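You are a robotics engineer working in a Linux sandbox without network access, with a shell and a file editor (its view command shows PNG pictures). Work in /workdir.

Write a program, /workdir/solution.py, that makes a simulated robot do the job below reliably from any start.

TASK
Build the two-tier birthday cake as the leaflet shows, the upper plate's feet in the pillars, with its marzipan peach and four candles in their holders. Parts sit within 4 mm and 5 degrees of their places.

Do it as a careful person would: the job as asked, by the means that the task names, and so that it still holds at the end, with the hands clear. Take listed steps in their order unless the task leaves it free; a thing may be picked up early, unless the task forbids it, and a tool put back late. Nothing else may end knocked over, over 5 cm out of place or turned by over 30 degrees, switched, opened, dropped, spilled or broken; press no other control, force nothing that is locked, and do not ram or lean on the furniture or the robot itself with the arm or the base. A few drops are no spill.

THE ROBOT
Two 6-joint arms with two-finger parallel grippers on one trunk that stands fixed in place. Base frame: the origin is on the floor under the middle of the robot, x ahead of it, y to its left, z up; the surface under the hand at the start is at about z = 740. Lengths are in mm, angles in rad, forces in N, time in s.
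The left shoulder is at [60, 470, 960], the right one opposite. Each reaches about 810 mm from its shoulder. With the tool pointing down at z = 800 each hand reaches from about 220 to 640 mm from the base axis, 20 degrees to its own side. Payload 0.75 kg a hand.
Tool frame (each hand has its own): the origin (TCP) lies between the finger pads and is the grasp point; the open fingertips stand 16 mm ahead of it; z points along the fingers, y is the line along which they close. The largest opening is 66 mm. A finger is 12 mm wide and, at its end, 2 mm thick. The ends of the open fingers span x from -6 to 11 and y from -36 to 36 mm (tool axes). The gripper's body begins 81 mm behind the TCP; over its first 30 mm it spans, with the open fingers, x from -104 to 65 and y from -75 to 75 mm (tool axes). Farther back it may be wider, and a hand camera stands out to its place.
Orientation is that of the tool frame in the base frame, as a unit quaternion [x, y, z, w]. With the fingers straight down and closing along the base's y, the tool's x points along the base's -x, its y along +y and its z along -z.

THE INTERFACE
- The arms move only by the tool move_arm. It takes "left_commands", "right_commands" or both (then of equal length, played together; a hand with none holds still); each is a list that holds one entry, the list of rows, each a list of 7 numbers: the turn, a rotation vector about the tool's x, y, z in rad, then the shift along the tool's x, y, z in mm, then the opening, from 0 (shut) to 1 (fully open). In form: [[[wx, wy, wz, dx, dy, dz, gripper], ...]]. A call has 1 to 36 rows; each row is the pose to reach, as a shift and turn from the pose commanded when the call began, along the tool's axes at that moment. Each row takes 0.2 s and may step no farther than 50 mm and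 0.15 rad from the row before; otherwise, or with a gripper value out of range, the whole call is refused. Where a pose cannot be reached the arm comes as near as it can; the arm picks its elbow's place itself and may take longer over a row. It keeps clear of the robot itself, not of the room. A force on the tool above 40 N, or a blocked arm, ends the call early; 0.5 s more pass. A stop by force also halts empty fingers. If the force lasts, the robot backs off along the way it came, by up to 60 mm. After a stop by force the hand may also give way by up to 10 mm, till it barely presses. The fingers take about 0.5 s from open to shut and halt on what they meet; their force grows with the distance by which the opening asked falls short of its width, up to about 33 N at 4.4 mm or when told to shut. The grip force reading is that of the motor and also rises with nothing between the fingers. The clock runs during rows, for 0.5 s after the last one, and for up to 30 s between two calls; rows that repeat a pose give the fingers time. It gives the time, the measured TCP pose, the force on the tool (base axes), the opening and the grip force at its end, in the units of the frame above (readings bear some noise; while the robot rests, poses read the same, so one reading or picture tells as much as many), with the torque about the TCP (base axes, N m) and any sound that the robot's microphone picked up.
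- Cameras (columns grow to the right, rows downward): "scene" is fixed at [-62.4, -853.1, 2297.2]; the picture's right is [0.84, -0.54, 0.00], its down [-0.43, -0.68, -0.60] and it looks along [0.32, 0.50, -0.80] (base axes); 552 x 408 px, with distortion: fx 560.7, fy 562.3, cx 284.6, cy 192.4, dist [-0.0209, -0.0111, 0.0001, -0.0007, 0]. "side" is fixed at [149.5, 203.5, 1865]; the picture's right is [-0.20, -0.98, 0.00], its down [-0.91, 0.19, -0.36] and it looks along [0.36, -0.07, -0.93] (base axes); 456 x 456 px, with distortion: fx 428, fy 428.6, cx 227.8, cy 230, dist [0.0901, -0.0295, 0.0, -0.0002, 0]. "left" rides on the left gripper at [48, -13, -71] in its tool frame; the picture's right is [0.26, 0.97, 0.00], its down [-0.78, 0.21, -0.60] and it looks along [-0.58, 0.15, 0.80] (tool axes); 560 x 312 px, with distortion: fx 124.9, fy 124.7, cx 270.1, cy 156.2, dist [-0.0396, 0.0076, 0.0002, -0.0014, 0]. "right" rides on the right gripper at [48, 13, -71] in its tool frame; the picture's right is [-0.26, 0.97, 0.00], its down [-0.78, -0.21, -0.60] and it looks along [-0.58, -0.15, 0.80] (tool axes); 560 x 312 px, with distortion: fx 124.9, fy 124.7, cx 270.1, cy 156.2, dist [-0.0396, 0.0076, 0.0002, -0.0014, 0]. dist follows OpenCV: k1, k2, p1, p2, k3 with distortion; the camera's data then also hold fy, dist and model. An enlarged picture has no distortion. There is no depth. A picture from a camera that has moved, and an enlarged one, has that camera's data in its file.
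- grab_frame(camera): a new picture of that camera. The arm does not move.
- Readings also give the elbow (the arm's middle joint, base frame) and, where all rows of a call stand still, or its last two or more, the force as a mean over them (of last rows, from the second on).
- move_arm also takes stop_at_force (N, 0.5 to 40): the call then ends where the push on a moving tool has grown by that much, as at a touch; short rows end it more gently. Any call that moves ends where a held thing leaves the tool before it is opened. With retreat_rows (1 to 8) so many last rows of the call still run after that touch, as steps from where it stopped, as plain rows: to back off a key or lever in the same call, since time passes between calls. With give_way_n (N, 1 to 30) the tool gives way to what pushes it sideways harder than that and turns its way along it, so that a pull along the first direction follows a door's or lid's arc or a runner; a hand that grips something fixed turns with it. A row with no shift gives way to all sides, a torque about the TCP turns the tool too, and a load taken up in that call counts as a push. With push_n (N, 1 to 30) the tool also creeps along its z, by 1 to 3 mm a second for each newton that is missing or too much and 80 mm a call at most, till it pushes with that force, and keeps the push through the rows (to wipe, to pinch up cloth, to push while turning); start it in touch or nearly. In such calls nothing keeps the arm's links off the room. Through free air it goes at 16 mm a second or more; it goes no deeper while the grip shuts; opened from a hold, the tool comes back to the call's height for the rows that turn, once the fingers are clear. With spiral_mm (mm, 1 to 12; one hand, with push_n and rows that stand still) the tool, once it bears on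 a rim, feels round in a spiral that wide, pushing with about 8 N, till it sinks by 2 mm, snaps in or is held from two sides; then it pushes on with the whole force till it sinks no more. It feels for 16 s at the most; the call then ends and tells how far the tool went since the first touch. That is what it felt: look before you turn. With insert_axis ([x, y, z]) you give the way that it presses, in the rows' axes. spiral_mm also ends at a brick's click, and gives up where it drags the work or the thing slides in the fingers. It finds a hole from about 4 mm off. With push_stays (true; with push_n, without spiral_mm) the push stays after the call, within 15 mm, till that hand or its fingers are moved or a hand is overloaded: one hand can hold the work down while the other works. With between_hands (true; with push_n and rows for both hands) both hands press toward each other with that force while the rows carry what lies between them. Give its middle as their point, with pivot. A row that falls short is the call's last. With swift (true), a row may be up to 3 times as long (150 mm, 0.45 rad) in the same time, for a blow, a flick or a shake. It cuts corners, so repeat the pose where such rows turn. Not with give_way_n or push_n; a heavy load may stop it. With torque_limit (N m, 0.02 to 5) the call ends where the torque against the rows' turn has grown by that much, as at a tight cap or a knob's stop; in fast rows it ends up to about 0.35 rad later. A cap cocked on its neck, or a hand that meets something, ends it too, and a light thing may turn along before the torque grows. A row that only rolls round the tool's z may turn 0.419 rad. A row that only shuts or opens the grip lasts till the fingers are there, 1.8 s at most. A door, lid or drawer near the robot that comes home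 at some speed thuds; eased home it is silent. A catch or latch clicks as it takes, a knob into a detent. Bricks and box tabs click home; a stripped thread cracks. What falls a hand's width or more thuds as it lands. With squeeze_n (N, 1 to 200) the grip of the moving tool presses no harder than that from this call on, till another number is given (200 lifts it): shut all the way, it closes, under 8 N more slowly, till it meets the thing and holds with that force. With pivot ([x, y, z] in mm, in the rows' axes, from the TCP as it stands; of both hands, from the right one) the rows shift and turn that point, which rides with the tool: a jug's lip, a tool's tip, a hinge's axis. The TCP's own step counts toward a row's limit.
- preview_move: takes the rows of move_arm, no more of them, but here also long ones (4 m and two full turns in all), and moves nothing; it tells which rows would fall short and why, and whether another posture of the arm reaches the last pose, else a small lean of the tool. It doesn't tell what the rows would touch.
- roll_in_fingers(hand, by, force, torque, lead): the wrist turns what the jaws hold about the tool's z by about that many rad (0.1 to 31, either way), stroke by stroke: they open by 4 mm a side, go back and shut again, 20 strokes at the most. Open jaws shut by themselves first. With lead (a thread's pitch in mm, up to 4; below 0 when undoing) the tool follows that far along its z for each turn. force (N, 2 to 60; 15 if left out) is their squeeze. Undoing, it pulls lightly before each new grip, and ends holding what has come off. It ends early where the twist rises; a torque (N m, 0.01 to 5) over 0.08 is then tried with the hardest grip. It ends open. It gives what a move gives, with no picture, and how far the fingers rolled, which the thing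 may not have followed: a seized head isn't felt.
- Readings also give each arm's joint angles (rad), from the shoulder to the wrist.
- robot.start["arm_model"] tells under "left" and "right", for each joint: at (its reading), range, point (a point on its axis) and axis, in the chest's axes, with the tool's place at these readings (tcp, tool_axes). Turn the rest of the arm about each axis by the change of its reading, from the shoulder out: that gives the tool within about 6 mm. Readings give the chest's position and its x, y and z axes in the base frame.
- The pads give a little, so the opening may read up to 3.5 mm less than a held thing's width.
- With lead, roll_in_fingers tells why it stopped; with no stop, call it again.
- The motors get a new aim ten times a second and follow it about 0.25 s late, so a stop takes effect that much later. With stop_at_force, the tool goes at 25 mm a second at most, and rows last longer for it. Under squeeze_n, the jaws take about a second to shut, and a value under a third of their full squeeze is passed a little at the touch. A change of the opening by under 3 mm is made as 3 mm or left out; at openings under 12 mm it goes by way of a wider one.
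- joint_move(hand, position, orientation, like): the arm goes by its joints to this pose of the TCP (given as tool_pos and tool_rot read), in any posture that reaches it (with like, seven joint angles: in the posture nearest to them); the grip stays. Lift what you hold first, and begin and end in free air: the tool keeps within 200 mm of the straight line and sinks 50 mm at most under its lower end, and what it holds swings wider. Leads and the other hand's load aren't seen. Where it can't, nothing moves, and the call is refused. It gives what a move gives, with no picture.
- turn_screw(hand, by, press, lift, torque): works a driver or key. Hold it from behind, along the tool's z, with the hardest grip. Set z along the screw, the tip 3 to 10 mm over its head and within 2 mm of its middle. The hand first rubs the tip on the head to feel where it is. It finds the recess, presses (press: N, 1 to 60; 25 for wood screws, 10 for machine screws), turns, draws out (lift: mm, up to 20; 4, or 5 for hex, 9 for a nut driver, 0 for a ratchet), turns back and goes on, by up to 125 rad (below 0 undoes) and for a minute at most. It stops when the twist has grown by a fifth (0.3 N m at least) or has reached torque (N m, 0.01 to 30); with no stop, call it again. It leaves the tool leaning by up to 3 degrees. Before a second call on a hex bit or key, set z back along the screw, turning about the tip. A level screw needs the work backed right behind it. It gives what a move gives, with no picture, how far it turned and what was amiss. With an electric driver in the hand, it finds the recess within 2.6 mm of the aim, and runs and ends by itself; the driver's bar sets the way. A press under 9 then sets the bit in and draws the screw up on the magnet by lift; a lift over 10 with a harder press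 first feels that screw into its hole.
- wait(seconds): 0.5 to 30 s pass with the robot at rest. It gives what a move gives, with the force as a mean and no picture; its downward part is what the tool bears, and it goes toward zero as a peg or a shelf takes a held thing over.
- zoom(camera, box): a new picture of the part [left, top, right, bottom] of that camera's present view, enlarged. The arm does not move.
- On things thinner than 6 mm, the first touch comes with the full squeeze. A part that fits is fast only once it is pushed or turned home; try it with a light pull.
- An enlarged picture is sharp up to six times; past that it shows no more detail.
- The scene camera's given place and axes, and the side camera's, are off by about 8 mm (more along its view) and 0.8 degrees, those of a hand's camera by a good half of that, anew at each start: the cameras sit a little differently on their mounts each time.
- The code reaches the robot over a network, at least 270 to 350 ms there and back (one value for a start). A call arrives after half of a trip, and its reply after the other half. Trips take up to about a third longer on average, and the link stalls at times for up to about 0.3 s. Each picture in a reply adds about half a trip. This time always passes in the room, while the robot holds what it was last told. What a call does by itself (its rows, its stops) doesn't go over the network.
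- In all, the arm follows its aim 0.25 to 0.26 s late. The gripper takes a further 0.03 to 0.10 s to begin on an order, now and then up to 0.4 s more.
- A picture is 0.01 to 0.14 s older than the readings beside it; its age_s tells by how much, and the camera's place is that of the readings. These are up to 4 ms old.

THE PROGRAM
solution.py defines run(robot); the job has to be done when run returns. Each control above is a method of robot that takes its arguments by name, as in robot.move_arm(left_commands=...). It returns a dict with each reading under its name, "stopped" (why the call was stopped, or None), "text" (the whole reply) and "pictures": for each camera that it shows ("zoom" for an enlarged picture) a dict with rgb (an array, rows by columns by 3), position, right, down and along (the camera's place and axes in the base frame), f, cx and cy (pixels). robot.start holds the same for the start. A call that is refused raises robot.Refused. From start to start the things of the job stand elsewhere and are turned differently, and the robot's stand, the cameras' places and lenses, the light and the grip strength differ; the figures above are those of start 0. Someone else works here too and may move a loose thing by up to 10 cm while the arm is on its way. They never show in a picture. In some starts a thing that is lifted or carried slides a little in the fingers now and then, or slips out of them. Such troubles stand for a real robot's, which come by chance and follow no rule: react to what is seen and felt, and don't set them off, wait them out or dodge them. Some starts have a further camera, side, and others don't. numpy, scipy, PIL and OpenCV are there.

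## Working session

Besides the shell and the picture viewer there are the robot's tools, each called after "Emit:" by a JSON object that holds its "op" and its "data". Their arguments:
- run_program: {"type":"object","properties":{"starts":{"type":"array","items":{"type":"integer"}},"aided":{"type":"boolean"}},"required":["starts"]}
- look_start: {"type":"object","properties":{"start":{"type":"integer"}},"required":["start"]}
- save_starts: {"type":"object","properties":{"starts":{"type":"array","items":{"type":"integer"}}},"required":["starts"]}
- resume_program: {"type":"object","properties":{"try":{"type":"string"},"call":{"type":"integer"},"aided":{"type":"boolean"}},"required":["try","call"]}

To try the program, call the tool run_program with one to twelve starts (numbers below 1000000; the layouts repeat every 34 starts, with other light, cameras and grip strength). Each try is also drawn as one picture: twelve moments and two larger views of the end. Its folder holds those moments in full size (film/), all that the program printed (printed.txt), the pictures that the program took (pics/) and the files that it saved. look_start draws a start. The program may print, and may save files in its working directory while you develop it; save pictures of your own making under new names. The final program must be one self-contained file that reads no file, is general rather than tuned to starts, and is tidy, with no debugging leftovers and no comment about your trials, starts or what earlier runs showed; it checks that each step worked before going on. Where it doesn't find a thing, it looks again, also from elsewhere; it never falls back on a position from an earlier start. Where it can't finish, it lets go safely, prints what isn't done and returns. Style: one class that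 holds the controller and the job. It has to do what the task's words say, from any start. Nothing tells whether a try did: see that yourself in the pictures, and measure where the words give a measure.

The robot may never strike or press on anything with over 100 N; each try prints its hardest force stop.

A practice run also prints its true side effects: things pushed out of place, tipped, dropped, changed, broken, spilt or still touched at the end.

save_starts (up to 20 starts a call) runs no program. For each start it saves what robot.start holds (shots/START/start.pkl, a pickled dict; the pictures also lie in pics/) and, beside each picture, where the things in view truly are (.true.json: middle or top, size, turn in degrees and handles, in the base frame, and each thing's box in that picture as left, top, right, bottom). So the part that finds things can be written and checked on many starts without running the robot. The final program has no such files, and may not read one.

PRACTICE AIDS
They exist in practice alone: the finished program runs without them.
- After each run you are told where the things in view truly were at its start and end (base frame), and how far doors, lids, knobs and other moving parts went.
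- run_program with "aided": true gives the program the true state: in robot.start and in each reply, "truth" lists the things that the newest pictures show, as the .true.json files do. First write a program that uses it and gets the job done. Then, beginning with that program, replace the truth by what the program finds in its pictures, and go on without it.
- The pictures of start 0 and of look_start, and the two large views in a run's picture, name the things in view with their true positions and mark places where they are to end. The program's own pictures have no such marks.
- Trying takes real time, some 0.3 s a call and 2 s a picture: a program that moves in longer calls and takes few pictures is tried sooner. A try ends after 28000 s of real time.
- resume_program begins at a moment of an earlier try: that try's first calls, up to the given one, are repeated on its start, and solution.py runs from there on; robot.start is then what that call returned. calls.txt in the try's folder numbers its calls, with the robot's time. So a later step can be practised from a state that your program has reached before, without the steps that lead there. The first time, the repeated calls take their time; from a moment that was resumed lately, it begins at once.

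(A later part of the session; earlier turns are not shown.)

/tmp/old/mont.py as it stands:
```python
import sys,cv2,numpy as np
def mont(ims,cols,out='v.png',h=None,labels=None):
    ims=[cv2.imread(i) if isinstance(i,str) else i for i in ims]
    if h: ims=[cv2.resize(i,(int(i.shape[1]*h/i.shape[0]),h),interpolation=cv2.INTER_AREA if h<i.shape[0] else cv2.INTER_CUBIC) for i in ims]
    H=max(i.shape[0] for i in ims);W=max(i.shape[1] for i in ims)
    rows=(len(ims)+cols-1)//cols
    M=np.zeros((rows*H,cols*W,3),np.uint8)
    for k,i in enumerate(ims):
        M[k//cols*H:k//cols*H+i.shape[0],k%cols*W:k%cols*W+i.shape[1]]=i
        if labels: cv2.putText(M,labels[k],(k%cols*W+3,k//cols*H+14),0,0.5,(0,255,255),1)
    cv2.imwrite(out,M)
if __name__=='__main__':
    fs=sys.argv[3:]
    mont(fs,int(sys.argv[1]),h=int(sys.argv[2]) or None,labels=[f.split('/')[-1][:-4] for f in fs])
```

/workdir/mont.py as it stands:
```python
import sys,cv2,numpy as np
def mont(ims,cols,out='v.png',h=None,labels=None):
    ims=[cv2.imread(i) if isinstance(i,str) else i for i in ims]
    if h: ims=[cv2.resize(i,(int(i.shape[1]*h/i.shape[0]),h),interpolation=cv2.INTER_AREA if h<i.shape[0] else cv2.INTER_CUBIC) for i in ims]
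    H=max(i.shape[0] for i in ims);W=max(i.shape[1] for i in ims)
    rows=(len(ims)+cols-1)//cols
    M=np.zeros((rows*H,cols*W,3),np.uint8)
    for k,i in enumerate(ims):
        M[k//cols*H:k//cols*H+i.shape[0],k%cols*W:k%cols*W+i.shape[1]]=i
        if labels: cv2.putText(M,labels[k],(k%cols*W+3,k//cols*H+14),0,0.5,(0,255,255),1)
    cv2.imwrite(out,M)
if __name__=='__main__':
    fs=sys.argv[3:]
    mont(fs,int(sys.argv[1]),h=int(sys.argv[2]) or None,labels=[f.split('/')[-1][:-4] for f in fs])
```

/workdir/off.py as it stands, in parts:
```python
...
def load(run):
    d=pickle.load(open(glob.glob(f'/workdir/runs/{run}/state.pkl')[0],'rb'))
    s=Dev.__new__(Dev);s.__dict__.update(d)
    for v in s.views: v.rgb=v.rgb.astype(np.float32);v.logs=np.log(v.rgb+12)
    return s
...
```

```bash
cd /workdir; cat src/35_things.py src/80_job.py; cat dev.py mk.py
```

```text
# ---------------------------------------------------------------- the things of the job
# Cakes and blocks have their origin in the middle of their top, the leaflet in the middle of its lower edge, and a
# part on its axis at the height where it rests in its seat.

FEET = ring(60, 4, np.pi / 4)
LEAFLET_LEAN = pose(turn(1, 0.49), np.zeros(3))
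SOLIDS = {
    "table": [box((-500, 1500), (-1500, 1500), (-200, 0))],
    "stand": [box((-500, 180), (-1500, 1500), (0, 95)), box((-500, 130), (-1500, 1500), (0, 200))],
    "unknown": [box((200, 1500), (-1500, 1500), (0, 150)), box((680, 1500), (-1500, 150), (0, 300)),
                box((-500, 1500), (620, 1500), (0, 900))],
    "room": [box((385, 900), (-1500, 1500), (-200, 900)), box((-900, 900), (590, 900), (-200, 900))],
    "large cake": [drum(116, (-82, -69)), drum(96, (-82, 1))],
    "small cake": [drum(48, (-45, 0)), drum(73, (-49, -44))],
    "riser": [drum(42, (-93, -85)), drum(29, (-93, -49))],
    "pillar block": [box((-50, 50), (-50, 50), (-40, 0))],
    "candle block": [box((-115, 115), (-45, 45), (-26, 0))],
    "leaflet": placed(LEAFLET_LEAN, [box((0, 150), (-215, 215), (0, 300))]),
    "pillar": [drum(10.5, (0, 50)), drum(6, (-64, 0))],
    "peach": [ball(13, 12.5), drum(2.3, (-18, 0))],
    "holder": [drum(8, (0, 13)), drum(2.3, (-18, 0))],
    "candle": [drum(3, (0, 62))],
}

SPIKE = [((-17.5, -14.5), (1.0, 2.1), 3), ((-13, -2), (2.3, 2.3), 7)]
SQUARE = ring(np.sqrt(2), 4, np.pi / 4)
OUTLINES = {
    "large cake": np.vstack([rim(WARM, 0.0, 92, 16, 1), rim(WARM, -66.0, 92, 16, -1)]),
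    "small cake": np.vstack([rim(WARM, 0.0, 45, 16, 1), rim(WARM, -42.0, 45, 16, -1)]),
    "plate": np.vstack([rim(PALE, -45.0, 73.2, 72)] + [rim(DARK, foot - 45 * UP, 5.0, 16) for foot in FEET]),
    "pillar block": np.vstack([border(paint, SQUARE * 50, 12) for paint in (WARM, LIGHT)]),
    "candle block": np.vstack([border(paint, SQUARE * [115, 45, 0], 18) for paint in (WARM, LIGHT)]),
    "leaflet": border(LIGHT, outward(LEAFLET_LEAN, SQUARE[:, ::-1] * [0, 210, 150] + 150 * UP), 15),
    "pillar": np.vstack([flanks(WHITE, (-63, -58), (3.4, 5.6), 2), flanks(WHITE, (-55, -3), (6, 6), 14),
                         flanks(WHITE, (1, 4), (10.5, 10.5), 2), flanks(WHITE, (10, 36), (8, 8), 6),
                         flanks(WHITE, (43, 49), (10.5, 10.5), 3), rim(WHITE, -64.0, 3, 3, -1),
                         rim(WHITE, 0.0, 10.5, 8, -1), rim(WHITE, 50.0, 10.5, 12), rim(DARK, 50.0, 6.3, 12)]),
    "peach": np.vstack([flanks(WHITE, *piece) for piece in SPIKE]
                       + [rim(WHITE, -18.0, 0.8, 2, -1), rim(RED, 12.5, 13.0, 32, ball=True),
                          flanks(GREEN, (26.5, 29), (1.5, 1.7), 3), rim(GREEN, 29.5, 1.7, 4, 1)]),
    "holder": edged(*[flanks(GREEN, *piece) for piece in SPIKE], rim(GREEN, -18.0, 0.8, 2, -1),
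                    flanks(GREEN, (1, 9.5), (7.3, 7.3), 6), rim(GREEN, 0.0, 7.3, 10, -1), rim(GREEN, 13.0, 8.4, 12, 1),
                    rim(DARK, 13.0, 4.6, 8)),
    "candle": np.vstack([edged(rim(BLUE, 0.0, 2.4, 8, -1), flanks(BLUE, (1.5, 10), (2.7, 2.7), 6),
                               flanks(BLUE, (14, 54), (2.7, 2.7), 12), flanks(BLUE, (56.5, 59.5), (2.6, 1.3), 4),
                               rim(BLUE, 60.0, 1.1, 3, 1)), flanks(BLANK, (-8, -2), (2.7, 2.7), 7)]),
}

# middle and girth: height and radius of the part's body; ends: its lowest and highest point; rest: tilt and height of
# its middle when it lies on the table; slender: long enough for its tilt to be seen well; seats: its places on its
# cake; depth: how deep it goes in; drop and spare: how far above its seat it is let go, and by how much the fingers
# open; grips: height and width of a place to hold it, how far the fingers reach past its axis and, if they do not shut
# square to that, their skew; force: the squeeze in N.
PARTS = {
    "pillar": Record(paint=WHITE, middle=28.0, girth=8.0, ends=(-64, 50), rest=(np.pi / 2, 10.5), slender=True,
                     cake="large cake", seats=FEET, depth=64.0, drop=38.0, spare=22.0,
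                     grips=[(28.0, 16.0, 8.0)], force=200),
    "peach": Record(paint=RED, middle=12.5, girth=13.0, ends=(-18, 26), rest=(1.25, 13.0), slender=False,
                    cake="small cake", seats=np.zeros((1, 3)), depth=18.0, drop=5.0, spare=8.0,
                    grips=[(12.5, 26.0, 8.0), (12.5, 26.0, 5.5, 0.2), (12.5, 26.0, 6.5, 0.5)], force=4),
    "holder": Record(paint=GREEN, middle=6.5, girth=7.5, ends=(-18, 13), rest=(np.pi / 2, 7.5), slender=False,
                     cake="small cake", seats=ring(31, 4), depth=18.0, drop=8.5, spare=6.0,
                     grips=[(7.0, 15.0, 6.0), (9.5, 15.0, 5.0), (-8.0, 4.6, 3.5), (-2.5, 31.0, 5.5, np.pi / 2)],
                     force=200),
    "candle": Record(paint=BLUE, middle=40.0, girth=3.0, ends=(0, 60), rest=(np.pi / 2, 3.0), slender=True,
                     cake="small cake", seats=ring(31, 4, height=2.0), depth=11.0, drop=2.5, spare=8.0,
                     grips=[(44.0, 6.0, 7.0), (44.0, 6.0, 3.5)], force=200),
}
STEPS = ("pillar", "small cake", "peach", "holder", "candle")
HEADINGS = np.radians(np.arange(-180, 180, 6.0))
# The blocks: the height of their top, the turn after which they look the same, and the parts that come in them.
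BLOCKS = {
    "candle block": Record(top=766.0, period=2 * np.pi, kind="candle",
                           places=np.array([[45.0 * k - 88, 25, -20] for k in range(4)])),
    "pillar block": Record(top=780.0, period=np.pi / 2, kind="pillar", places=25 * SQUARE + 30 * UP),
}


def standing(kind, place):
    """A coarse outline of what shows above a surface of a part that stands in it at that place."""
    rows = OUTLINES[kind] + np.pad(place, (0, 7))
    return rows[rows[:, 2] >= 0][::3]


def grasps(height, width, bite, skew=0.0):
    """The tool poses in a part's frame that hold it at one place, in rows of one slope and roll; and for each row a
    liking for work at a seat and for laying the part on the table."""
    slopes = np.radians(np.arange(-85, 86, 10.0)) if skew < 1.5 else 0.0
    slope, roll, lean = grid(slopes, [0, np.pi], np.unique([-skew, skew]))
    depth = np.clip((bite - 5 * np.abs(np.sin(slope))) / np.cos(slope), 0, 7)
    pads = np.c_[np.full(len(slope), PAD_MIDDLE), np.zeros(len(slope)), FINGERTIP - depth]
    axes = turn(2, HEADINGS) @ (turn(0, lean) @ attitude(0.0, slope, roll))[:, None]
    return Record(tools=pose(axes, height * UP - np.einsum("nmij,nj->nmi", axes, pads)), width=width, bite=bite,
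                  liking=0.1 * (bite - 7) - 0.06 * roll - 0.2 * np.abs(slope - 0.5) - 0.3 * skew,
                  for_table=0.1 * (bite - 7) - 0.5 * slope ** 2 - 0.1 * skew)


def rate(arm, tools, width, spare, solids, floor=TABLE - 2.5, lift=LIFT):
    """How well the arm can hold a thing at each tool pose, come there along its fingers and leave upward (below 0: not
    at all); and the postures there, behind and above."""
    stages = np.stack([tools, backed(tools, STANDOFF), shifted(tools, lift * UP)], axis=-3)
    q = np.array([posture(arm, stages, bend) for bend in (1, -1)])
    easy = np.minimum(ease(arm, q).min(axis=-1), 0.8 - np.ptp(q, axis=-2).max(axis=-1))
    lowest = (tools[..., 2, :3] @ hand_beads(width + spare, spare)[:, :3].T).min(axis=-1) + tools[..., 2, 3]
    room = np.where((easy > 0) & (lowest > floor), AMPLE, -np.inf)
    for stage in (THERE, BEHIND, ABOVE):
        good = room > -2
        room[good] = np.minimum(room[good], clearance(arm, q[good][:, stage], solids, width + spare, spare))
    scores = np.where(room > -2, np.minimum((room + 2) / 10, 1) * (0.7 + easy.clip(0, 0.3)), -1.0)
    return scores.max(axis=0), np.where((scores[0] >= scores[1])[..., None, None], q[0], q[1])


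def under_plate(hand, reach, height, slope, gap):
    """A tool pose in the small cake's frame, rolled to one hand (1) or the other (-1), with the lower fingertip that
    far from the plate's middle and that high over its underside. The slope is in degrees."""
    axes = attitude(0.0, np.radians(slope), hand * np.pi / 2)
    return pose(axes, [-reach, 0, height - TIER] - axes @ [PAD_MIDDLE, -hand * gap / 2, FINGERTIP])


def floor_at(kind, frame):
    """How low the fingers may go at a part. Where that is seen to lie high, the table is met early too."""
    height = outward(frame, PARTS[kind].middle * UP)[2]
    return min(np.clip(height - PARTS[kind].rest[1], TABLE, TABLE + 4) + 0.3, height - 2.5)


def hulls(part):
    """Points round each piece of a part."""
    return [outward(solid.pose, np.vstack([ring(solid.half[0] + 1, 12, 0, end * solid.half[-1]) for end in (-1, 1)]))
            for solid in body_of(part)]


def middle_of(part):
    return outward(part.pose, PARTS[part.kind].middle * UP)




    # ------------------------------------------------------------ the job

    def back_off(self):
        """Takes both hands out of narrow places, with what they still hold."""
        for arm in self.arms.values():
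            self.relax(arm)
            if arm.load and not self.holds(arm):
                arm.load = None
            if not arm.load and arm.opening < WIDEST:
                self.grip(arm, min(self.gap(arm) + SPARE, WIDEST))
            if arm.way_out is not None:
                self.withdraw(arm)

    def let_go(self):
        arm = self.carrier()
        if arm:
            (self.lay_down if arm.load.kind in PARTS else self.return_plate)(arm)

    def done(self, kind):
        if kind not in PARTS:
            return self.stacked()
        return not self.free_seats(kind) and not (kind == "candle" and self.leaning())

    def undone(self):
        """The things that are not all in place yet, in the leaflet's order."""
        return [kind for kind in STEPS if not self.done(kind)]

    def work(self):
        """Sees how far the cake has got, does the steps that are left and checks the result."""
        self.back_off()
        if "unknown" in self.places:
            self.survey()
        else:
            self.inspect("large cake" if self.on_riser() else "small cake")
        arm = self.carrier()
        if arm and (arm.load.tries >= TRIES or arm.load.kind != self.undone()[0]):
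            self.let_go()
        for kind in self.undone():
            if kind in PARTS:
                self.fill(kind)
            else:
                self.stack()
        self.inspect("small cake")

    def build(self):
        for _ in range(30):
            if self.attempt(self.work) and not self.undone():
                break
        self.attempt(self.back_off)
        self.attempt(self.let_go)
        for arm in self.arms.values():
            self.attempt(self.park, arm)
        print(f"Not in place: {', '.join(self.undone())}." if self.undone() else "The cake is built.")

    def attempt(self, step, *arguments):
        """Runs a step and tells whether it went through."""
        try:
            step(*arguments)
        except (RuntimeError, ValueError, self.robot.Refused) as setback:
            print(f"Setback: {setback}.")
            return False
        return True


def run(robot):
    CakeBuilder(robot).build()
import sys,pickle,time,traceback,copy,os
from cake import *
import cake
np.set_printoptions(precision=2,suppress=True,linewidth=200)
R=np.radians
def fmt(F,mid=0): return f"{outward(F,mid*UP).round(1).tolist()} t{np.degrees(angle_between(F[:3,2],UP)):.1f}@{np.degrees(bearing(F[:3,2])):.0f}"
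class Count:
    def __init__(s,r,n=0): s.r=r;s.n=n;s.start=r.start;s.Refused=r.Refused
    def __getattr__(s,k):
        def f(**a):
            s.n+=1;r=getattr(s.r,k)(**a)
            if r.get('stopped'): print(f'  #{s.n} STOP',r['stopped'][:110])
            for w in ('thud','click','crack','sound'):
                if w in r['text']: print(f'  #{s.n} SOUND',[l for l in r['text'].split('\n') if w in l][0][:100]);break
            for h in ('left','right'):
                if norm(np.array(r.get(h+'_contact_force',[0.]*3)))>28: print(f'#{s.n} FORCE',h,r[h+'_contact_force'],r[h+'_tool_pos'])
            if 'truth' in r: s.truth=r['truth']
            return r
        return f
class Dev(CakeBuilder):
    def __init__(s,robot,run=None):
        if run:
            s.__dict__.update(pickle.load(open(f'/workdir/runs/{run}','rb')));s.robot=Count(robot,s.calls);s.views=[];s.reading=robot.start;s.t0=time.time();s.fits=[];return
        s.t0=time.time();s.views=[];s.tag='';s.fits=[]
        super().__init__(Count(robot))
        s.L,s.R=s.arms['left'],s.arms['right']
    def p(s,*a): print(f'#{getattr(getattr(s,"robot",0),"n",0)} v{len(s.views)}',*a,flush=True)
    def look(s,*a,**k):
        v=super().look(*a,**k);f=sys._getframe(1)
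        while f.f_code.co_name in('both_views','close_views','<listcomp>'): f=f.f_back
        v.id=len(s.views);w=copy.copy(v);w.rgb=v.rgb.round().astype(np.uint8);w.logs=None;w.tag=s.tag or f.f_code.co_name;w.tools={n:s.tool(a) for n,a in s.arms.items()};w.gaps={n:s.gap(a) for n,a in s.arms.items()};s.views.append(w)
        return v
    def both_views(s,*a):
        V=super().both_views(*a)
        for v in V: s.views[v.id].pose=v.pose
        return V
    def adjust(s,S):
        s.mis=super().adjust(S);s.nS=len(S);return s.mis
    def calibrate(s):
        try: super().calibrate()
        finally: s.p('calibrated',s.nS,round(s.mis,2),[s.places[n][:2,3] for n in HOLES])
    def match(s,part,views,frames,*a,**k):
        F,sh=super().match(part,views,frames,*a,**k);m=PARTS[part.kind].middle;f=sys._getframe(1)
        while f.f_code.co_name[0]=='<': f=f.f_back
        s.fits.append((part.kind,[v.id for v in views],F,frames if np.ndim(frames)==2 else None,f.f_code.co_name))
        s.p(f' f{len(s.fits)-1}',f.f_code.co_name,part.kind,fmt(F,m),sh,'d',(outward(F,m*UP)-outward(frames,m*UP)).round(1) if np.ndim(frames)==2 else 'global');return F,sh
    def track(s,n,*a):
        o=s.places[n]
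        try: return super().track(n,*a)
        finally: s.p(' track',n,difference(s.places[n],o)[[0,1,2,5]]*[1,1,1,57.3],last[0])
    def sight_seat(s,k,i):
        o=s.seat(k,i);del hist[:];t=super().sight_seat(k,i);s.p(' seat slid',(s.seat(k,i)-o)[:2,3].round(1),'trims',*t.round(1),np.ravel(hist));return t
    def pick(s,t):
        T=t.part.pose@t.tool
        s.p('PICK',t.part.kind,t.arm.name,fmt(t.part.pose,PARTS[t.part.kind].middle),f'worth {t.worth:.2f} w{t.width} slope {np.degrees(np.arcsin(-T[2,2])):.0f} inpart {np.degrees(np.arcsin(-t.tool[2,2])):.0f} head {np.degrees(bearing(T[:3,2])):.0f} camup {t.tool[2,0]>0}')
        try: super().pick(t)
        finally: s.p(' gap',s.gap(t.arm),s.reading[t.arm.name+'_grip_force'])
    def shove(s,p,w):
        s.p('SHOVE',p.kind,fmt(p.pose,PARTS[p.kind].middle));s.mark();super().shove(p,w)
    def study(s,p):
        if sys._getframe(1).f_code.co_name=='shove': s.p(' pushed to',middle_of(p))
        super().study(p)
    def insert(s,arm,index,Q):
        T=tool_pose(arm,Q[0]);s.p('INSERT',arm.load.kind,index,f'head {np.degrees(bearing(T[:3,2])):.0f}',s.seat(arm.load.kind,index)[:3,3],Q[0])
        super().insert(arm,index,Q);s.mark()
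    def release(s,arm,*a):
        s.p(' release',fmt(s.tool(arm)@arm.load.pose));super().release(arm,*a)
    def glide(s,arm,goal,*a,**k):
        super().glide(arm,goal,*a,**k)
        if k.get('learn')==False or k.get('within',9)<1: s.p('  at',(s.tool(arm)-goal)[:3,3].round(1),np.degrees(norm(difference(goal,s.tool(arm))[3:])).round(1))
    def send(s,arm,c,n=3):
        if n==2: s.p('  split')
        try: super().send(arm,c,n)
        except RuntimeError:
            q=s.joints(arm);P=links(arm,np.linspace(q,c,21))[2][:,:3,3];u=unit(P[-1]-P[0])
            s.p('REFUSED',arm.name,q,'->',c,P[0],P[-1],'sink',round(min(P[0,2],P[-1,2])-P[:,2].min()),'off',round(norm(np.cross(P-P[0],u)).max()),'other',s.joints(s.other(arm)));raise
    def mark(s):
        s.calls=s.robot.n;pickle.dump({k:v for k,v in s.__dict__.items() if k not in('robot','views','fits')},open(f'm{s.calls}.pkl','wb'));s.p('MARK',round(time.time()-s.t0),'s cpu',round(time.process_time()))
    def save(s,name='state.pkl'):
        s.calls=s.robot.n;pickle.dump({k:v for k,v in s.__dict__.items() if k!='robot'},open(name,'wb'))
    def survey(s):
        super().survey();s.p('surveyed',{n:s.places[n][:2,3].round(1).tolist() for n in (*BLOCKS,'leaflet')});s.mark()
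    def plate_way(s,arm):
        w=super().plate_way(arm);s.p('PLATE',w.hand,f'head {np.degrees(bearing(w.side[:3,0])):.0f}->{np.degrees(bearing(w.end[:3,0])):.0f} twist {np.degrees(w.twist):.0f} worth {w.worth:.2f}',w.side[:3,3]);return w
    def clasp_plate(s,arm,side,h,r):
        super().clasp_plate(arm,side,h,r);s.p(' clasp reach',round(r,1),s.gap(arm),s.reading[arm.name+'_grip_force'])
    def sight_plate(s,cam,g,*sp):
        F=super().sight_plate(cam,g,*sp);s.fits.append(('small cake',[len(s.views)-1],F,None,'plate'));s.p(f' f{len(s.fits)-1} plate',fmt(F,-49),'in tool',inward(s.tool(s.L),outward(F,-49*UP)),difference(F,g)*[1,1,1,57,57,57],last[0]);return F
    def stack(s):
        w=s.stacked();super().stack()
        if not w: s.mark()
    budget=1
    def attempt(s,step,*a):
        try: step(*a);return True
        except (RuntimeError,ValueError,s.robot.Refused) as e:
            s.p('SETBACK',repr(e)[:150],[f.name for f in traceback.extract_tb(e.__traceback__) if 'dev.py' not in f.filename][1:]);s.budget-=1
            s.mark()
            if s.budget<=0: raise SystemExit
    def go(s,f=None):
        try: (f or s.build)()
        except SystemExit: pass
        except Exception: print(traceback.format_exc()[-900:])
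        s.mark();s.save()
last=[0];hist=[];_fit=cake.fit_outline
def _spy(*a,**k):
    r=_fit(*a,**k);last[0]=r[1];hist.append(r[1]);return r
cake.fit_outline=_spy
def quiet():
    "everything goes to log.txt; only the last lines are printed"
    import atexit
    sys.stdout=open('log.txt','w')
def tail():
    sys.stdout.flush();sys.stdout=sys.__stdout__
import inspect as _i,textwrap as _t
def variant(name,a,b):
    src=_t.dedent(_i.getsource(getattr(CakeBuilder,name)));assert a in src;g=dict(vars(cake));exec(src.replace(a,b),g);return g[name]
def once(name,f):
    old=getattr(CakeBuilder,name)
    def w(*a,**k): setattr(CakeBuilder,name,old);return f(*a,**k)
    setattr(CakeBuilder,name,w)
def drills(s):
    k=int(round(s.reading['left_tool_pos'][0]*10))%3;print('DRILL',k)
    if k==0: once('plate_way',variant('plate_way','(0.9 if twist','(-0.9 if twist'))
    if k==1: once('lower_plate',variant('lower_plate','    for height, play in','    load.tries=3;raise RuntimeError("drill")\n    for height, play in'))
def true(s,name='small cake'):
    r=s.robot.r.grab_frame(camera='scene');t=r['truth'];t=t if isinstance(t,list) else list(t.values())
    s.p('TRUE',[x for x in t if name in str(x)[:60]] or str(t)[:300])
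def watch_steps(s):
    for n in ('step','grip'):
        def w(*a,n=n,**k): getattr(CakeBuilder,n)(s,*a,**k);s.p(n,s.tool(a[0])[:3,3],s.gap(a[0]));true(s)
        setattr(Dev,n,lambda self,*a,w=w,**k:w(*a,**k))
def drops(s,table):
    todo=list(table.get(int(os.getcwd().split('start')[-1]),[]));old=CakeBuilder.travel
    def drop(arm,when):
        if arm.load and (arm.load.kind,when) in todo and sys._getframe(2).f_code.co_name=='insert' and len(s.free_seats(arm.load.kind))<4:
            todo.remove((arm.load.kind,when));s.p('DROP',arm.load.kind,when,s.tool(arm)[:3,3]);s.grip(arm,arm.load.width+5);s.grip(arm,0);s.check_move(arm)
    def travel(self,arm,q):
        drop(arm,'a')
        if arm.load and (arm.load.kind,'m') in todo and sys._getframe(1).f_code.co_name=='insert' and len(s.free_seats(arm.load.kind))<4:
            s.glide(arm,shifted(s.tool(arm),[-20,0,75]),stride=50);s.glide(arm,shifted(s.tool(arm),[-70,0,0]),stride=50);drop(arm,'m')
        old(self,arm,q);drop(arm,'b')
    CakeBuilder.travel=travel
def moves(s,table):
    k=table.get(int(os.getcwd().split('start')[-1]))
    def before(name,names,d,a):
        old=getattr(CakeBuilder,name)
        def f(*x):
            c=s.places[names[0]][:3,3];C=pose(turn(2,a),c+np.r_[d,0]-turn(2,a)@c);s.p('MOVED',names)
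            for n in names: s.places[n]=C@s.places[n]
            for p in s.parts:
                if p.slot is not None and p.kind+' block' in names: p.pose=C@p.pose
            return old(*x)
        once(name,f)
    if k=='L': before('insert',['large cake'],[-60,-55],0.3)
    if k=='S': before('stack',['small cake','riser'],[-70,50],0.4)
    if k=='P': before('fill',['pillar block'],[-75,30],0.3)
    if k=='l': before('insert',['large cake'],[14,-12],0.1)
def leans(s,table):
    k=table.get(int(os.getcwd().split('start')[-1]));rel=CakeBuilder.release;ins=CakeBuilder.insert
    def release(self,arm,*a):
        if arm.load.kind=='candle' and sys._getframe(2).f_code.co_name=='insert':
            d=turn(2,np.random.uniform(0,6.3))[:,0];F=s.tool(arm)@arm.load.pose;s.p('LEAN',d)
            G=pose(swing(UP,unit(UP+0.12*d))@F[:3,:3],F[:3,3]-1.5*UP-0.5*d);s.glide(arm,G@np.linalg.inv(arm.load.pose),learn=False);s.relax(arm)
        rel(self,arm,*a)
    def insert(self,arm,*a):
        p=arm.load.part;ins(self,arm,*a)
        if p.kind=='candle' and len(s.free_seats('candle')) in(0,2): p.pose=shifted(s.seat('candle',p.seat),3*turn(2,np.random.uniform(0,6.3))[:,0]);s.p('FAKE LEAN')
    if k=='B': CakeBuilder.release=release
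    if k=='A': CakeBuilder.insert=insert
    def straighten(self,p): s.p('STRAIGHTEN',p.seat,inward(s.seat('candle',p.seat),middle_of(p)));CakeBuilder.straighten(self,p);s.p(' after',p.seat,p.seat is not None and inward(s.seat('candle',p.seat),middle_of(p)))
    Dev.straighten=straighten
def stuck(s,starts):
    if int(os.getcwd().split('start')[-1]) not in starts: return
    rel=CakeBuilder.release;todo=[1]
    def release(self,arm,*a):
        if todo and arm.load.kind=='pillar' and len(s.free_seats('pillar'))==2 and sys._getframe(2).f_code.co_name=='insert':
            todo.pop();F=s.tool(arm)@arm.load.pose;d=-unit(s.tool(arm)[:3,2]*[1,1,0]);s.p('STUCK')
            s.glide(arm,shifted(s.tool(arm),16*UP));tip=outward(F,-64*UP)+16*UP;A=swing(UP,unit(UP+0.45*d))@F[:3,:3]
            s.glide(arm,pose(A,tip+64*A[:,2]-2*d)@np.linalg.inv(arm.load.pose),stride=8,learn=False);s.relax(arm)
        rel(self,arm,*a)
    CakeBuilder.release=release
def here(): return int(os.getcwd().split('start')[-1])
def glare(s,table):
    if here() not in table: return
    cam,g=table[here()];old=cake.as_view
    def as_view(c,p,f): return old(c,{**p,'rgb':np.clip(p['rgb']*float(g),0,255)} if c==cam else p,f)
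    cake.as_view=as_view
def replate(s,starts):
    if here() in starts: once('draw_plate',variant('draw_plate','self.places["small cake"] = self.check_plate(arm)','self.check_plate(arm);raise RuntimeError("drill")'))
import sys
st=repr(sys.argv[1]+'.pkl') if sys.argv[1]!='-' else 'None';extra=sys.argv[3] if len(sys.argv)>3 else 's.go()'
open('/workdir/solution.py','w').write(f'''import sys,os,contextlib; sys.path.insert(0,'/workdir')
from dev import *
def run(robot):
    with contextlib.redirect_stdout(open('log.txt','w')):
        s=Dev(robot,{st});s.budget={sys.argv[2]};{extra}
    print(*[l for l in open('log.txt') if 'SETBACK' in l or 'Error' in l or 'built' in l or 'Not in' in l])
''')
```

```bash
cd /workdir; ls runs/065_start149/ runs/065_start149/* | head -40; cat runs/065_start149/log.txt | cut -c1-220 | head -120
```

```text
runs/065_start149/calls.txt
runs/065_start149/film.png
runs/065_start149/log.txt
runs/065_start149/m169.pkl
runs/065_start149/m403.pkl
runs/065_start149/m425.pkl
runs/065_start149/m451.pkl
runs/065_start149/m479.pkl
runs/065_start149/m506.pkl
runs/065_start149/m535.pkl
runs/065_start149/m564.pkl
runs/065_start149/m591.pkl
runs/065_start149/m620.pkl
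runs/065_start149/m646.pkl
runs/065_start149/printed.txt
runs/065_start149/solution.py

runs/065_start149/:
calls.txt
film.png
log.txt
m169.pkl
m403.pkl
m425.pkl
m451.pkl
m479.pkl
m506.pkl
m535.pkl
m564.pkl
m591.pkl
m620.pkl
m646.pkl
printed.txt
solution.py
#108 FORCE right [-20.8, -20.6, -7.8] [529.4, -63.1, 996.9]
#111 FORCE right [21.4, 22.8, 4.8] [519.3, -56.7, 986.6]
#122 v30 calibrated 26 0.45 [array([577.84,  27.99]), array([598.83, 425.95])]
#133 FORCE left [-26.5, 16.4, -8.6] [589.3, 238.1, 986.8]
#169 v40 SETBACK RuntimeError('the candle block was not found') ['survey', 'take_stock', 'find_block']
#169 v40 MARK 329 s cpu 26
#197 FORCE left [-17.8, 24.4, -9.3] [490.2, 21.2, 988.2]
#200 FORCE left [18.2, -27.5, 5.3] [470.3, 15.8, 994.7]
#201 FORCE left [14.2, -25.0, 3.6] [449.5, 9.1, 1009.0]
#252 FORCE right [-16.7, -21.8, -6.2] [405.7, 36.0, 966.5]
#255 FORCE right [-22.3, -18.5, -6.5] [505.6, -43.4, 965.5]
#286 v70 calibrated 26 0.36 [array([578.34,  28.01]), array([599.2 , 425.88])]
#338 FORCE left [-27.6, 1.1, -7.4] [620.2, 364.3, 981.9]
#359 v84  f0 study holder [568.1, -421.4, 750.4] t43.4@54 [0.38 0.16] d [ 0.6 -4.4  2.9]
#359 v84  f1 study holder [568.3, -421.4, 750.3] t89.8@26 [0.41 0.53] d [ 0. -0.  0.]
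#362 v85  f2 study holder [568.9, -421.2, 749.0] t27.8@112 [0.27 0.23 0.18] d [ 1.4 -4.2  1.5]
#362 v85  f3 study holder [568.3, -421.3, 750.2] t89.9@26 [0.41 0.53 0.47] d [-0. -0.  0.]
#370 v87  f4 study holder [463.8, -388.8, 747.6] t4.7@14 [0.13 0.14] d [-1.2 -1.8  0.1]
#370 v87  f5 study holder [464.1, -391.4, 749.7] t89.9@2 [0.47 0.4 ] d [0.  0.  0.1]
#374 v88  f6 study holder [464.1, -388.5, 747.4] t11.1@6 [0.14 0.13 0.14] d [-0.9 -1.5 -0.1]
#374 v88  f7 study holder [464.0, -391.5, 749.5] t89.8@2 [0.48 0.37 0.36] d [-0.  0. -0.]
#379 v89  f8 study holder [464.6, -391.1, 749.2] t14.7@65 [0.13 0.12 0.07 0.31] d [-0.4 -4.1  1.7]
#379 v89  f9 study holder [464.1, -391.2, 749.6] t89.4@2 [0.45 0.38 0.32 0.34] d [0. 0. 0.]
#386 v91  f10 study holder [534.9, -415.3, 750.0] t36.1@19 [0.37 0.17] d [ 2.4 -3.3  2.5]
#386 v91  f11 study holder [534.3, -415.4, 750.2] t90.6@8 [0.42 0.47] d [ 0.   0.  -0.1]
#390 v92  f12 study holder [534.1, -415.5, 749.9] t89.8@8 [0.39 0.46 0.44] d [ 1.6 -3.5  2.4]
#390 v92  f13 study holder [534.1, -415.5, 750.0] t89.5@8 [0.4  0.46 0.44] d [ 0.  0. -0.]
#398 v94  f14 study holder [646.7, -226.6, 749.6] t90.7@55 [0.47 0.4 ] d [1.7 2.9 2.1]
#398 v94  f15 study holder [646.8, -226.5, 749.6] t90.6@55 [0.47 0.4 ] d [-0.  0. -0.]
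#403 v95  f16 study holder [646.5, -226.6, 750.0] t17.0@-141 [0.09 0.14 0.38] d [1.5 2.9 2.5]
#403 v95  f17 study holder [646.7, -226.5, 749.7] t90.0@55 [0.47 0.39 0.39] d [-0. -0. -0.]
#403 v95 surveyed {'candle block': [538.0, -226.0], 'pillar block': [553.2, 261.1], 'leaflet': [336.8, 243.5]}
#403 v95 MARK 745 s cpu 88
#425 v99 SHOVE pillar [571.9, 231.6, 838.0] t0.0@0
#425 v99 MARK 785 s cpu 93
#425 v99 SETBACK RuntimeError('no hand can get at the pillar') ['fill', 'fetch', 'shove']
#425 v99 MARK 792 s cpu 100
#436 v101  track large cake [ 0.14  0.42  0.   -0.01] [0.87 0.95]
#451 v105 SHOVE pillar [572.1, 231.3, 838.0] t0.0@0
#451 v105 MARK 840 s cpu 106
#451 v105 SETBACK RuntimeError('no hand can get at the pillar') ['fill', 'fetch', 'shove']
#451 v105 MARK 845 s cpu 111
#460 v107  track large cake [-0.76 -0.18  0.    0.05] [0.78 0.9 ]
#479 v111 SHOVE pillar [571.9, 231.0, 838.0] t0.0@0
#479 v111 MARK 893 s cpu 118
#479 v111 SETBACK RuntimeError('no hand can get at the pillar') ['fill', 'fetch', 'shove']
#479 v111 MARK 899 s cpu 123
#487 FORCE left [20.2, -23.1, 10.1] [522.6, 13.6, 1084.3]
#489 v113  track large cake [ 0.29  0.01  0.   -0.02] [0.78 0.95]
#506 v117 SHOVE pillar [571.4, 231.0, 838.0] t0.0@0
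#506 v117 MARK 947 s cpu 129
#506 v117 SETBACK RuntimeError('no hand can get at the pillar') ['fill', 'fetch', 'shove']
#506 v117 MARK 953 s cpu 135
#510 FORCE left [-14.3, 26.2, -1.7] [465.5, -16.4, 918.1]
#513 FORCE left [11.0, -26.5, -2.4] [434.4, -38.8, 945.2]
#516 v119  track large cake [-0.29 -0.36  0.   -0.01] [0.84 0.77]
#529 FORCE left [-31.2, -2.1, -7.8] [645.8, 403.3, 982.1]
#532 FORCE left [32.8, -2.7, 7.3] [636.3, 302.1, 1014.1]
#533 FORCE left [26.8, -10.0, 9.1] [603.8, 207.2, 1057.0]
#535 v123 SHOVE pillar [571.9, 231.7, 838.0] t0.0@0
#535 v123 MARK 1005 s cpu 141
#535 v123 SETBACK RuntimeError('no hand can get at the pillar') ['fill', 'fetch', 'shove']
#535 v123 MARK 1011 s cpu 147
#547 v125  track large cake [0.87 0.26 0.   0.02] [0.79 0.97]
#564 v129 SHOVE pillar [572.1, 232.0, 838.0] t0.0@0
#564 v129 MARK 1066 s cpu 155
#564 v129 SETBACK RuntimeError('no hand can get at the pillar') ['fill', 'fetch', 'shove']
#564 v129 MARK 1072 s cpu 160
#572 FORCE left [-20.8, 19.7, -9.5] [583.0, 78.5, 1061.1]
#574 v131  track large cake [-0.43 -0.02  0.    0.01] [0.81 0.98]
#591 v135 SHOVE pillar [572.6, 232.0, 838.0] t0.0@0
#591 v135 MARK 1121 s cpu 167
#591 v135 SETBACK RuntimeError('no hand can get at the pillar') ['fill', 'fetch', 'shove']
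#591 v135 MARK 1126 s cpu 172
#598 FORCE left [-14.1, 26.7, -3.8] [456.1, -71.4, 939.3]
#600 v137  track large cake [-0.4  -0.84  0.   -0.01] [0.85 0.8 ]
#620 v141 SHOVE pillar [571.7, 231.4, 838.0] t0.0@0
#620 v141 MARK 1182 s cpu 181
#620 v141 SETBACK RuntimeError('no hand can get at the pillar') ['fill', 'fetch', 'shove']
#620 v141 MARK 1187 s cpu 185
#629 v143  track large cake [ 0.83  0.99  0.   -0.02] [0.79 0.94]
#646 v147 SHOVE pillar [572.4, 232.0, 838.0] t0.0@0
#646 v147 MARK 1230 s cpu 192
#646 v147 SETBACK RuntimeError('no hand can get at the pillar') ['fill', 'fetch', 'shove']
#646 v147 MARK 1235 s cpu 196
#646 v147 MARK 1235 s cpu 196
```

```bash
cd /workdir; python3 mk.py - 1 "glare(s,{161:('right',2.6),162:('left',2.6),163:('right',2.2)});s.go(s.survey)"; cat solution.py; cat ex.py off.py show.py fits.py
```

```text
import sys,os,contextlib; sys.path.insert(0,'/workdir')
from dev import *
def run(robot):
    with contextlib.redirect_stdout(open('log.txt','w')):
        s=Dev(robot,None);s.budget=1;glare(s,{161:('right',2.6),162:('left',2.6),163:('right',2.2)});s.go(s.survey)
    print(*[l for l in open('log.txt') if 'SETBACK' in l or 'Error' in l or 'built' in l or 'Not in' in l])
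"ex.py RUN lo hi : keep only some views of a run's state"
from off import *
def part(run,ids):
    d=pickle.load(open(f'/workdir/runs/{run}/state.pkl','rb'));s=Dev.__new__(Dev);s.__dict__.update(d)
    s.views=[v if (i in ids if not callable(ids) else ids(v)) else None for i,v in enumerate(s.views)]
    for v in s.views:
        if v: v.rgb=v.rgb.astype(np.float32);v.logs=np.log(v.rgb+12)
    return s
from dev import *
from mont import mont
import glob
def load(run):
    d=pickle.load(open(glob.glob(f'/workdir/runs/{run}/state.pkl')[0],'rb'))
    s=Dev.__new__(Dev);s.__dict__.update(d)
    for v in s.views: v.rgb=v.rgb.astype(np.float32);v.logs=np.log(v.rgb+12)
    return s
def planeview(v,O,U,V,ur,vr,k,step,gamma=1):
    a,b=np.meshgrid(np.arange(*ur,1/k),np.arange(*vr,1/k))
    uv=project(v,O+a[...,None]*U+b[...,None]*V).astype(np.float32)
    im=cv2.remap((255*(v.rgb[:,:,::-1]/255)**gamma).astype(np.uint8),uv[...,0],uv[...,1],cv2.INTER_CUBIC)
    for x in range(int(np.ceil(ur[0]/step))*step,ur[1],step): c=int(round((x-ur[0])*k));im[::5,c]=(0,255,255);cv2.putText(im,str(x),(c,im.shape[0]-3),0,.35,(0,255,255))
    for y in range(int(np.ceil(vr[0]/step))*step,vr[1],step): r=int(round((y-vr[0])*k));im[r,::5]=(0,255,255);cv2.putText(im,str(y),(0,r),0,.35,(0,255,255))
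    return im

def draw(v,shape,F,im=None,col=(255,0,255)):
    im=v.rgb[:,:,::-1].astype(np.uint8).copy() if im is None else im
    got=[];old=cv2.remap
    def spy(a,m,*r,**k): got.append(m);return old(a,m,*r,**k)
    cv2.remap=spy;agreement(shape,v,F[None],0);cv2.remap=old
    for p in got[0][0]:
        if np.abs(p).max()<2000: cv2.circle(im,tuple(int(x) for x in (p*16).round()),16,col,-1,cv2.LINE_AA,4)
    return im

def mark(name):
    s=Dev.__new__(Dev);s.__dict__.update(pickle.load(open(f'/workdir/runs/{name}.pkl','rb')));s.views=[];s.fits=[];return s
from off import *
s=load(sys.argv[1] if 'start' in sys.argv[1] else sys.argv[1]+'_*');tags=sys.argv[4:]
V=[(i,v) for i,v in enumerate(s.views) if (v.tag in tags or str(i) in tags or (not tags and v.tag!='cal'))]
mont([v.rgb[:,:,::-1].astype(np.uint8).copy() for i,v in V],int(sys.argv[2]),h=int(sys.argv[3]),labels=[f'{i} {v.tag} {v.camera}' for i,v in V])
from off import *
s=load(sys.argv[1]);ims=[];lab=[]
for i in sys.argv[4:]:
    kind,ids,F,F0,tag=s.fits[int(i)]
    for j in ids:
        sh=OUTLINES[kind] if kind in PARTS else np.vstack([OUTLINES['plate']]+[rim(DARK,h,3.9,12) for h in HOLES[kind].points])
        im=draw(s.views[j],sh,F);c=int(np.clip(project(s.views[j],F[:3,3])[0],180,380))
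        ims.append(im[:,c-180:c+180]);lab.append(f'f{i} v{j} {tag} {s.views[j].camera}')
mont(ims,int(sys.argv[2]),h=int(sys.argv[3]),labels=lab)
```

Emit:
{"op": "run_program", "data": {"starts": [149,161,162,163]}}

```text
start 149: the program ran to its end; ended at 214 s after 167 calls; force stops 0; side effects: none; picture: runs/066_start149/film.png
truly, at the start (base frame, mm): cake pillar middle [533.0, 293.0, 803.0], turned -102.0 degrees; cake pillar middle [523.0, 244.0, 803.0], turned -102.0 degrees; cake pillar middle [582.0, 282.0, 803.0], turned -102.0 degrees; cake pillar middle [572.0, 233.0, 803.0], turned -102.0 degrees; small cake middle [599.0, 428.0, 804.0], turned -91.0 degrees; candle holder middle [643.0, -231.0, 748.0], turned 145.0 degrees; birthday candle middle [569.0, -138.0, 776.0], turned -92.0 degrees; candle holder middle [527.0, -414.0, 748.0], turned 98.0 degrees; birthday candle middle [567.0, -183.0, 776.0], turned -92.0 degrees; candle holder middle [562.0, -422.0, 748.0], turned 116.0 degrees; birthday candle middle [565.0, -228.0, 776.0], turned -92.0 degrees; candle holder middle [457.0, -389.0, 748.0], turned 93.0 degrees; birthday candle middle [564.0, -273.0, 776.0], turned -92.0 degrees; marzipan peach middle [386.0, -246.0, 749.0], turned 137.0 degrees; candle block middle [541.0, -224.0, 753.0], turned -92.0 degrees; large cake middle [579.0, 30.0, 781.0], turned -90.0 degrees
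truly, at the end (base frame, mm): cake pillar middle [533.0, 293.0, 803.0], turned -102.0 degrees; cake pillar middle [523.0, 244.0, 803.0], turned -102.0 degrees; cake pillar middle [582.0, 282.0, 803.0], turned -102.0 degrees; cake pillar middle [572.0, 233.0, 803.0], turned -102.0 degrees; small cake middle [599.0, 428.0, 804.0], turned -91.0 degrees; candle holder middle [643.0, -231.0, 748.0], turned 145.0 degrees; birthday candle middle [569.0, -138.0, 776.0], turned -92.0 degrees; candle holder middle [527.0, -414.0, 748.0], turned 98.0 degrees; birthday candle middle [567.0, -183.0, 776.0], turned -92.0 degrees; candle holder middle [562.0, -422.0, 748.0], turned 116.0 degrees; candle holder middle [457.0, -389.0, 748.0], turned 93.0 degrees; birthday candle middle [564.0, -273.0, 776.0], turned -92.0 degrees; marzipan peach middle [386.0, -246.0, 749.0], turned 137.0 degrees; pillar block middle [552.0, 263.0, 760.0], turned -102.0 degrees; wooden riser middle [599.0, 428.0, 762.0], turned -91.0 degrees; large cake middle [579.0, 30.0, 781.0], turned -90.0 degrees
    raise RuntimeError(f"the {name} was not found")
 RuntimeError: the candle block was not found

start 161: the program ran to its end; ended at 342 s after 248 calls; force stops 0; side effects: none; picture: runs/066_start161/film.png
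truly, at the start (base frame, mm): cake pillar middle [509.0, 262.0, 803.0], turned -97.0 degrees; cake pillar middle [504.0, 212.0, 803.0], turned -97.0 degrees; cake pillar middle [559.0, 256.0, 803.0], turned -97.0 degrees; cake pillar middle [553.0, 206.0, 803.0], turned -97.0 degrees; small cake middle [629.0, 398.0, 804.0], turned -87.0 degrees; candle holder middle [474.0, -139.0, 748.0], turned -4.0 degrees; birthday candle middle [559.0, -163.0, 776.0], turned -90.0 degrees; candle holder middle [539.0, -126.0, 748.0], turned 101.0 degrees; birthday candle middle [559.0, -208.0, 776.0], turned -90.0 degrees; candle holder middle [420.0, -58.0, 748.0], turned -148.0 degrees; birthday candle middle [559.0, -253.0, 776.0], turned -90.0 degrees; candle holder middle [499.0, -413.0, 748.0], turned -166.0 degrees; birthday candle middle [559.0, -298.0, 776.0], turned -90.0 degrees; marzipan peach middle [705.0, -277.0, 755.0], turned -101.0 degrees; candle block middle [534.0, -250.0, 753.0], turned -90.0 degrees; large cake middle [579.0, 30.0, 781.0], turned -90.0 degrees
truly, at the end (base frame, mm): cake pillar middle [509.0, 262.0, 803.0], turned -97.0 degrees; cake pillar middle [504.0, 212.0, 803.0], turned -97.0 degrees; cake pillar middle [559.0, 256.0, 803.0], turned -97.0 degrees; cake pillar middle [553.0, 206.0, 803.0], turned -97.0 degrees; small cake middle [629.0, 398.0, 804.0], turned -87.0 degrees; candle holder middle [474.0, -139.0, 748.0], turned -4.0 degrees; birthday candle middle [559.0, -163.0, 776.0], turned -90.0 degrees; candle holder middle [539.0, -126.0, 748.0], turned 101.0 degrees; birthday candle middle [559.0, -208.0, 776.0], turned -90.0 degrees; candle holder middle [420.0, -58.0, 748.0], turned -148.0 degrees; birthday candle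 middle [559.0, -253.0, 776.0], turned -90.0 degrees; candle holder middle [499.0, -413.0, 748.0], turned -166.0 degrees; birthday candle middle [559.0, -298.0, 776.0], turned -90.0 degrees; marzipan peach middle [705.0, -277.0, 755.0], turned -101.0 degrees; large cake middle [579.0, 30.0, 781.0], turned -90.0 degrees; candle block middle [534.0, -250.0, 753.0], turned -90.0 degrees

start 162: the program ran to its end; ended at 304 s after 221 calls; force stops 0; side effects: none; picture: runs/066_start162/film.png
truly, at the start (base frame, mm): cake pillar middle [460.0, 241.0, 803.0], turned -59.0 degrees; cake pillar middle [485.0, 198.0, 803.0], turned -59.0 degrees; cake pillar middle [503.0, 266.0, 803.0], turned -59.0 degrees; cake pillar middle [528.0, 223.0, 803.0], turned -59.0 degrees; small cake middle [561.0, 407.0, 804.0], turned -84.0 degrees; candle holder middle [602.0, -194.0, 748.0], turned -3.0 degrees; birthday candle middle [543.0, -130.0, 776.0], turned -90.0 degrees; candle holder middle [571.0, -283.0, 748.0], turned 1.0 degrees; birthday candle middle [543.0, -175.0, 776.0], turned -90.0 degrees; candle holder middle [415.0, -282.0, 748.0], turned 90.0 degrees; birthday candle middle [542.0, -220.0, 776.0], turned -90.0 degrees; candle holder middle [661.0, -293.0, 748.0], turned 52.0 degrees; birthday candle middle [542.0, -265.0, 776.0], turned -90.0 degrees; marzipan peach middle [413.0, -136.0, 749.0], turned -55.0 degrees; pillar block middle [494.0, 232.0, 760.0], turned -59.0 degrees; large cake middle [579.0, 30.0, 781.0], turned -90.0 degrees
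truly, at the end (base frame, mm): cake pillar middle [460.0, 241.0, 803.0], turned -59.0 degrees; cake pillar middle [485.0, 198.0, 803.0], turned -59.0 degrees; cake pillar middle [503.0, 266.0, 803.0], turned -59.0 degrees; cake pillar middle [528.0, 223.0, 803.0], turned -59.0 degrees; small cake middle [561.0, 407.0, 804.0], turned -84.0 degrees; candle holder middle [602.0, -194.0, 748.0], turned -3.0 degrees; birthday candle middle [543.0, -130.0, 776.0], turned -90.0 degrees; candle holder middle [571.0, -283.0, 748.0], turned 1.0 degrees; birthday candle middle [543.0, -175.0, 776.0], turned -90.0 degrees; candle holder middle [415.0, -282.0, 748.0], turned 90.0 degrees; birthday candle middle [542.0, -220.0, 776.0], turned -90.0 degrees; candle holder middle [661.0, -293.0, 748.0], turned 52.0 degrees; birthday candle middle [542.0, -265.0, 776.0], turned -90.0 degrees; marzipan peach middle [413.0, -136.0, 749.0], turned -55.0 degrees; candle block middle [517.0, -217.0, 753.0], turned -90.0 degrees; birthday cake leaflet middle [797.0, -149.0, 873.0], turned -91.0 degrees

start 163: the program ran to its end; ended at 207 s after 166 calls; force stops 0; side effects: none; picture: runs/066_start163/film.png
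truly, at the start (base frame, mm): cake pillar middle [406.0, 277.0, 803.0], turned -109.0 degrees; cake pillar middle [390.0, 230.0, 803.0], turned -109.0 degrees; cake pillar middle [453.0, 261.0, 803.0], turned -109.0 degrees; cake pillar middle [437.0, 213.0, 803.0], turned -109.0 degrees; small cake middle [618.0, 416.0, 804.0], turned -96.0 degrees; candle holder middle [389.0, -102.0, 748.0], turned -60.0 degrees; birthday candle middle [509.0, -163.0, 776.0], turned -90.0 degrees; candle holder middle [560.0, -296.0, 748.0], turned 35.0 degrees; birthday candle middle [509.0, -208.0, 776.0], turned -90.0 degrees; candle holder middle [436.0, -302.0, 763.0], turned -5.0 degrees; birthday candle middle [509.0, -253.0, 776.0], turned -90.0 degrees; candle holder middle [403.0, -268.0, 748.0], turned -8.0 degrees; birthday candle middle [509.0, -298.0, 776.0], turned -90.0 degrees; marzipan peach middle [599.0, -319.0, 749.0], turned 130.0 degrees; pillar block middle [421.0, 245.0, 760.0], turned -109.0 degrees; large cake middle [529.0, 30.0, 781.0], turned -90.0 degrees
truly, at the end (base frame, mm): cake pillar middle [406.0, 277.0, 803.0], turned -109.0 degrees; cake pillar middle [390.0, 230.0, 803.0], turned -109.0 degrees; cake pillar middle [453.0, 261.0, 803.0], turned -109.0 degrees; cake pillar middle [437.0, 213.0, 803.0], turned -109.0 degrees; small cake middle [618.0, 416.0, 804.0], turned -96.0 degrees; candle holder middle [389.0, -102.0, 748.0], turned -60.0 degrees; birthday candle middle [509.0, -163.0, 776.0], turned -90.0 degrees; candle holder middle [560.0, -296.0, 748.0], turned 35.0 degrees; birthday candle middle [509.0, -208.0, 776.0], turned -90.0 degrees; candle holder middle [436.0, -302.0, 763.0], turned -5.0 degrees; birthday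 candle middle [509.0, -253.0, 776.0], turned -90.0 degrees; candle holder middle [403.0, -268.0, 748.0], turned -8.0 degrees; birthday candle middle [509.0, -298.0, 776.0], turned -90.0 degrees; marzipan peach middle [599.0, -319.0, 749.0], turned 130.0 degrees; pillar block middle [421.0, 245.0, 760.0], turned -109.0 degrees; large cake middle [529.0, 30.0, 781.0], turned -90.0 degrees
    raise RuntimeError(f"the {name} was not found")
 RuntimeError: the candle block was not found
```

```bash
cd /workdir; for k in 149 161 162 163; do echo == $k; grep -v FORCE runs/066_start$k/log.txt | grep -E "calibr|survey|Error" | cut -c1-200; done; python3 - <<'E'
from off import *
s=load('066_start149')
V=[(i,v) for i,v in enumerate(s.views) if i>=30]
mont([v.rgb[:,:,::-1].astype(np.uint8).copy() for i,v in V],3,h=312,labels=[f'{i} {v.tag} {v.camera}' for i,v in V])
print({n:s.places[n][:3,3].round(0).tolist() for n in s.places})
E
```

```text
== 149
#119 v30 calibrated 25 0.4 [array([578.59,  27.58]), array([599.63, 426.05])]
  File "/workdir/dev.py", line 82, in survey
    super().survey();s.p('surveyed',{n:s.places[n][:2,3].round(1).tolist() for n in (*BLOCKS,'leaflet')});s.mark()
  File "/workdir/cake.py", line 1096, in survey
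    raise RuntimeError(f"the {name} was not found")
RuntimeError: the candle block was not found
== 161
#120 v30 calibrated 26 0.34 [array([581.76,  29.24]), array([632.18, 398.35])]
#248 v58 surveyed {'candle block': [534.8, -249.7], 'pillar block': [534.3, 233.1], 'leaflet': [728.8, -175.4]}
== 162
#119 v30 calibrated 26 0.39 [array([575.78,  35.43]), array([554.89, 413.06])]
#221 v53 surveyed {'candle block': [515.7, -212.9], 'pillar block': [488.8, 236.6], 'leaflet': [702.2, -141.0]}
== 163
#120 v30 calibrated 26 0.4 [array([532.94,  38.45]), array([616.35, 425.4 ])]
  File "/workdir/dev.py", line 82, in survey
    super().survey();s.p('surveyed',{n:s.places[n][:2,3].round(1).tolist() for n in (*BLOCKS,'leaflet')});s.mark()
  File "/workdir/cake.py", line 1096, in survey
    raise RuntimeError(f"the {name} was not found")
RuntimeError: the candle block was not found
{'table': [0.0, 0.0, 740.0], 'stand': [0.0, 0.0, 740.0], 'unknown': [0.0, 0.0, 740.0], 'large cake': [579.0, 28.0, 822.0], 'small cake': [600.0, 426.0, 833.0], 'room': [579.0, 28.0, 822.0], 'riser': [600.0, 426.0, 833.0], 'leaflet': [727.0, -206.0, 740.0]}
```

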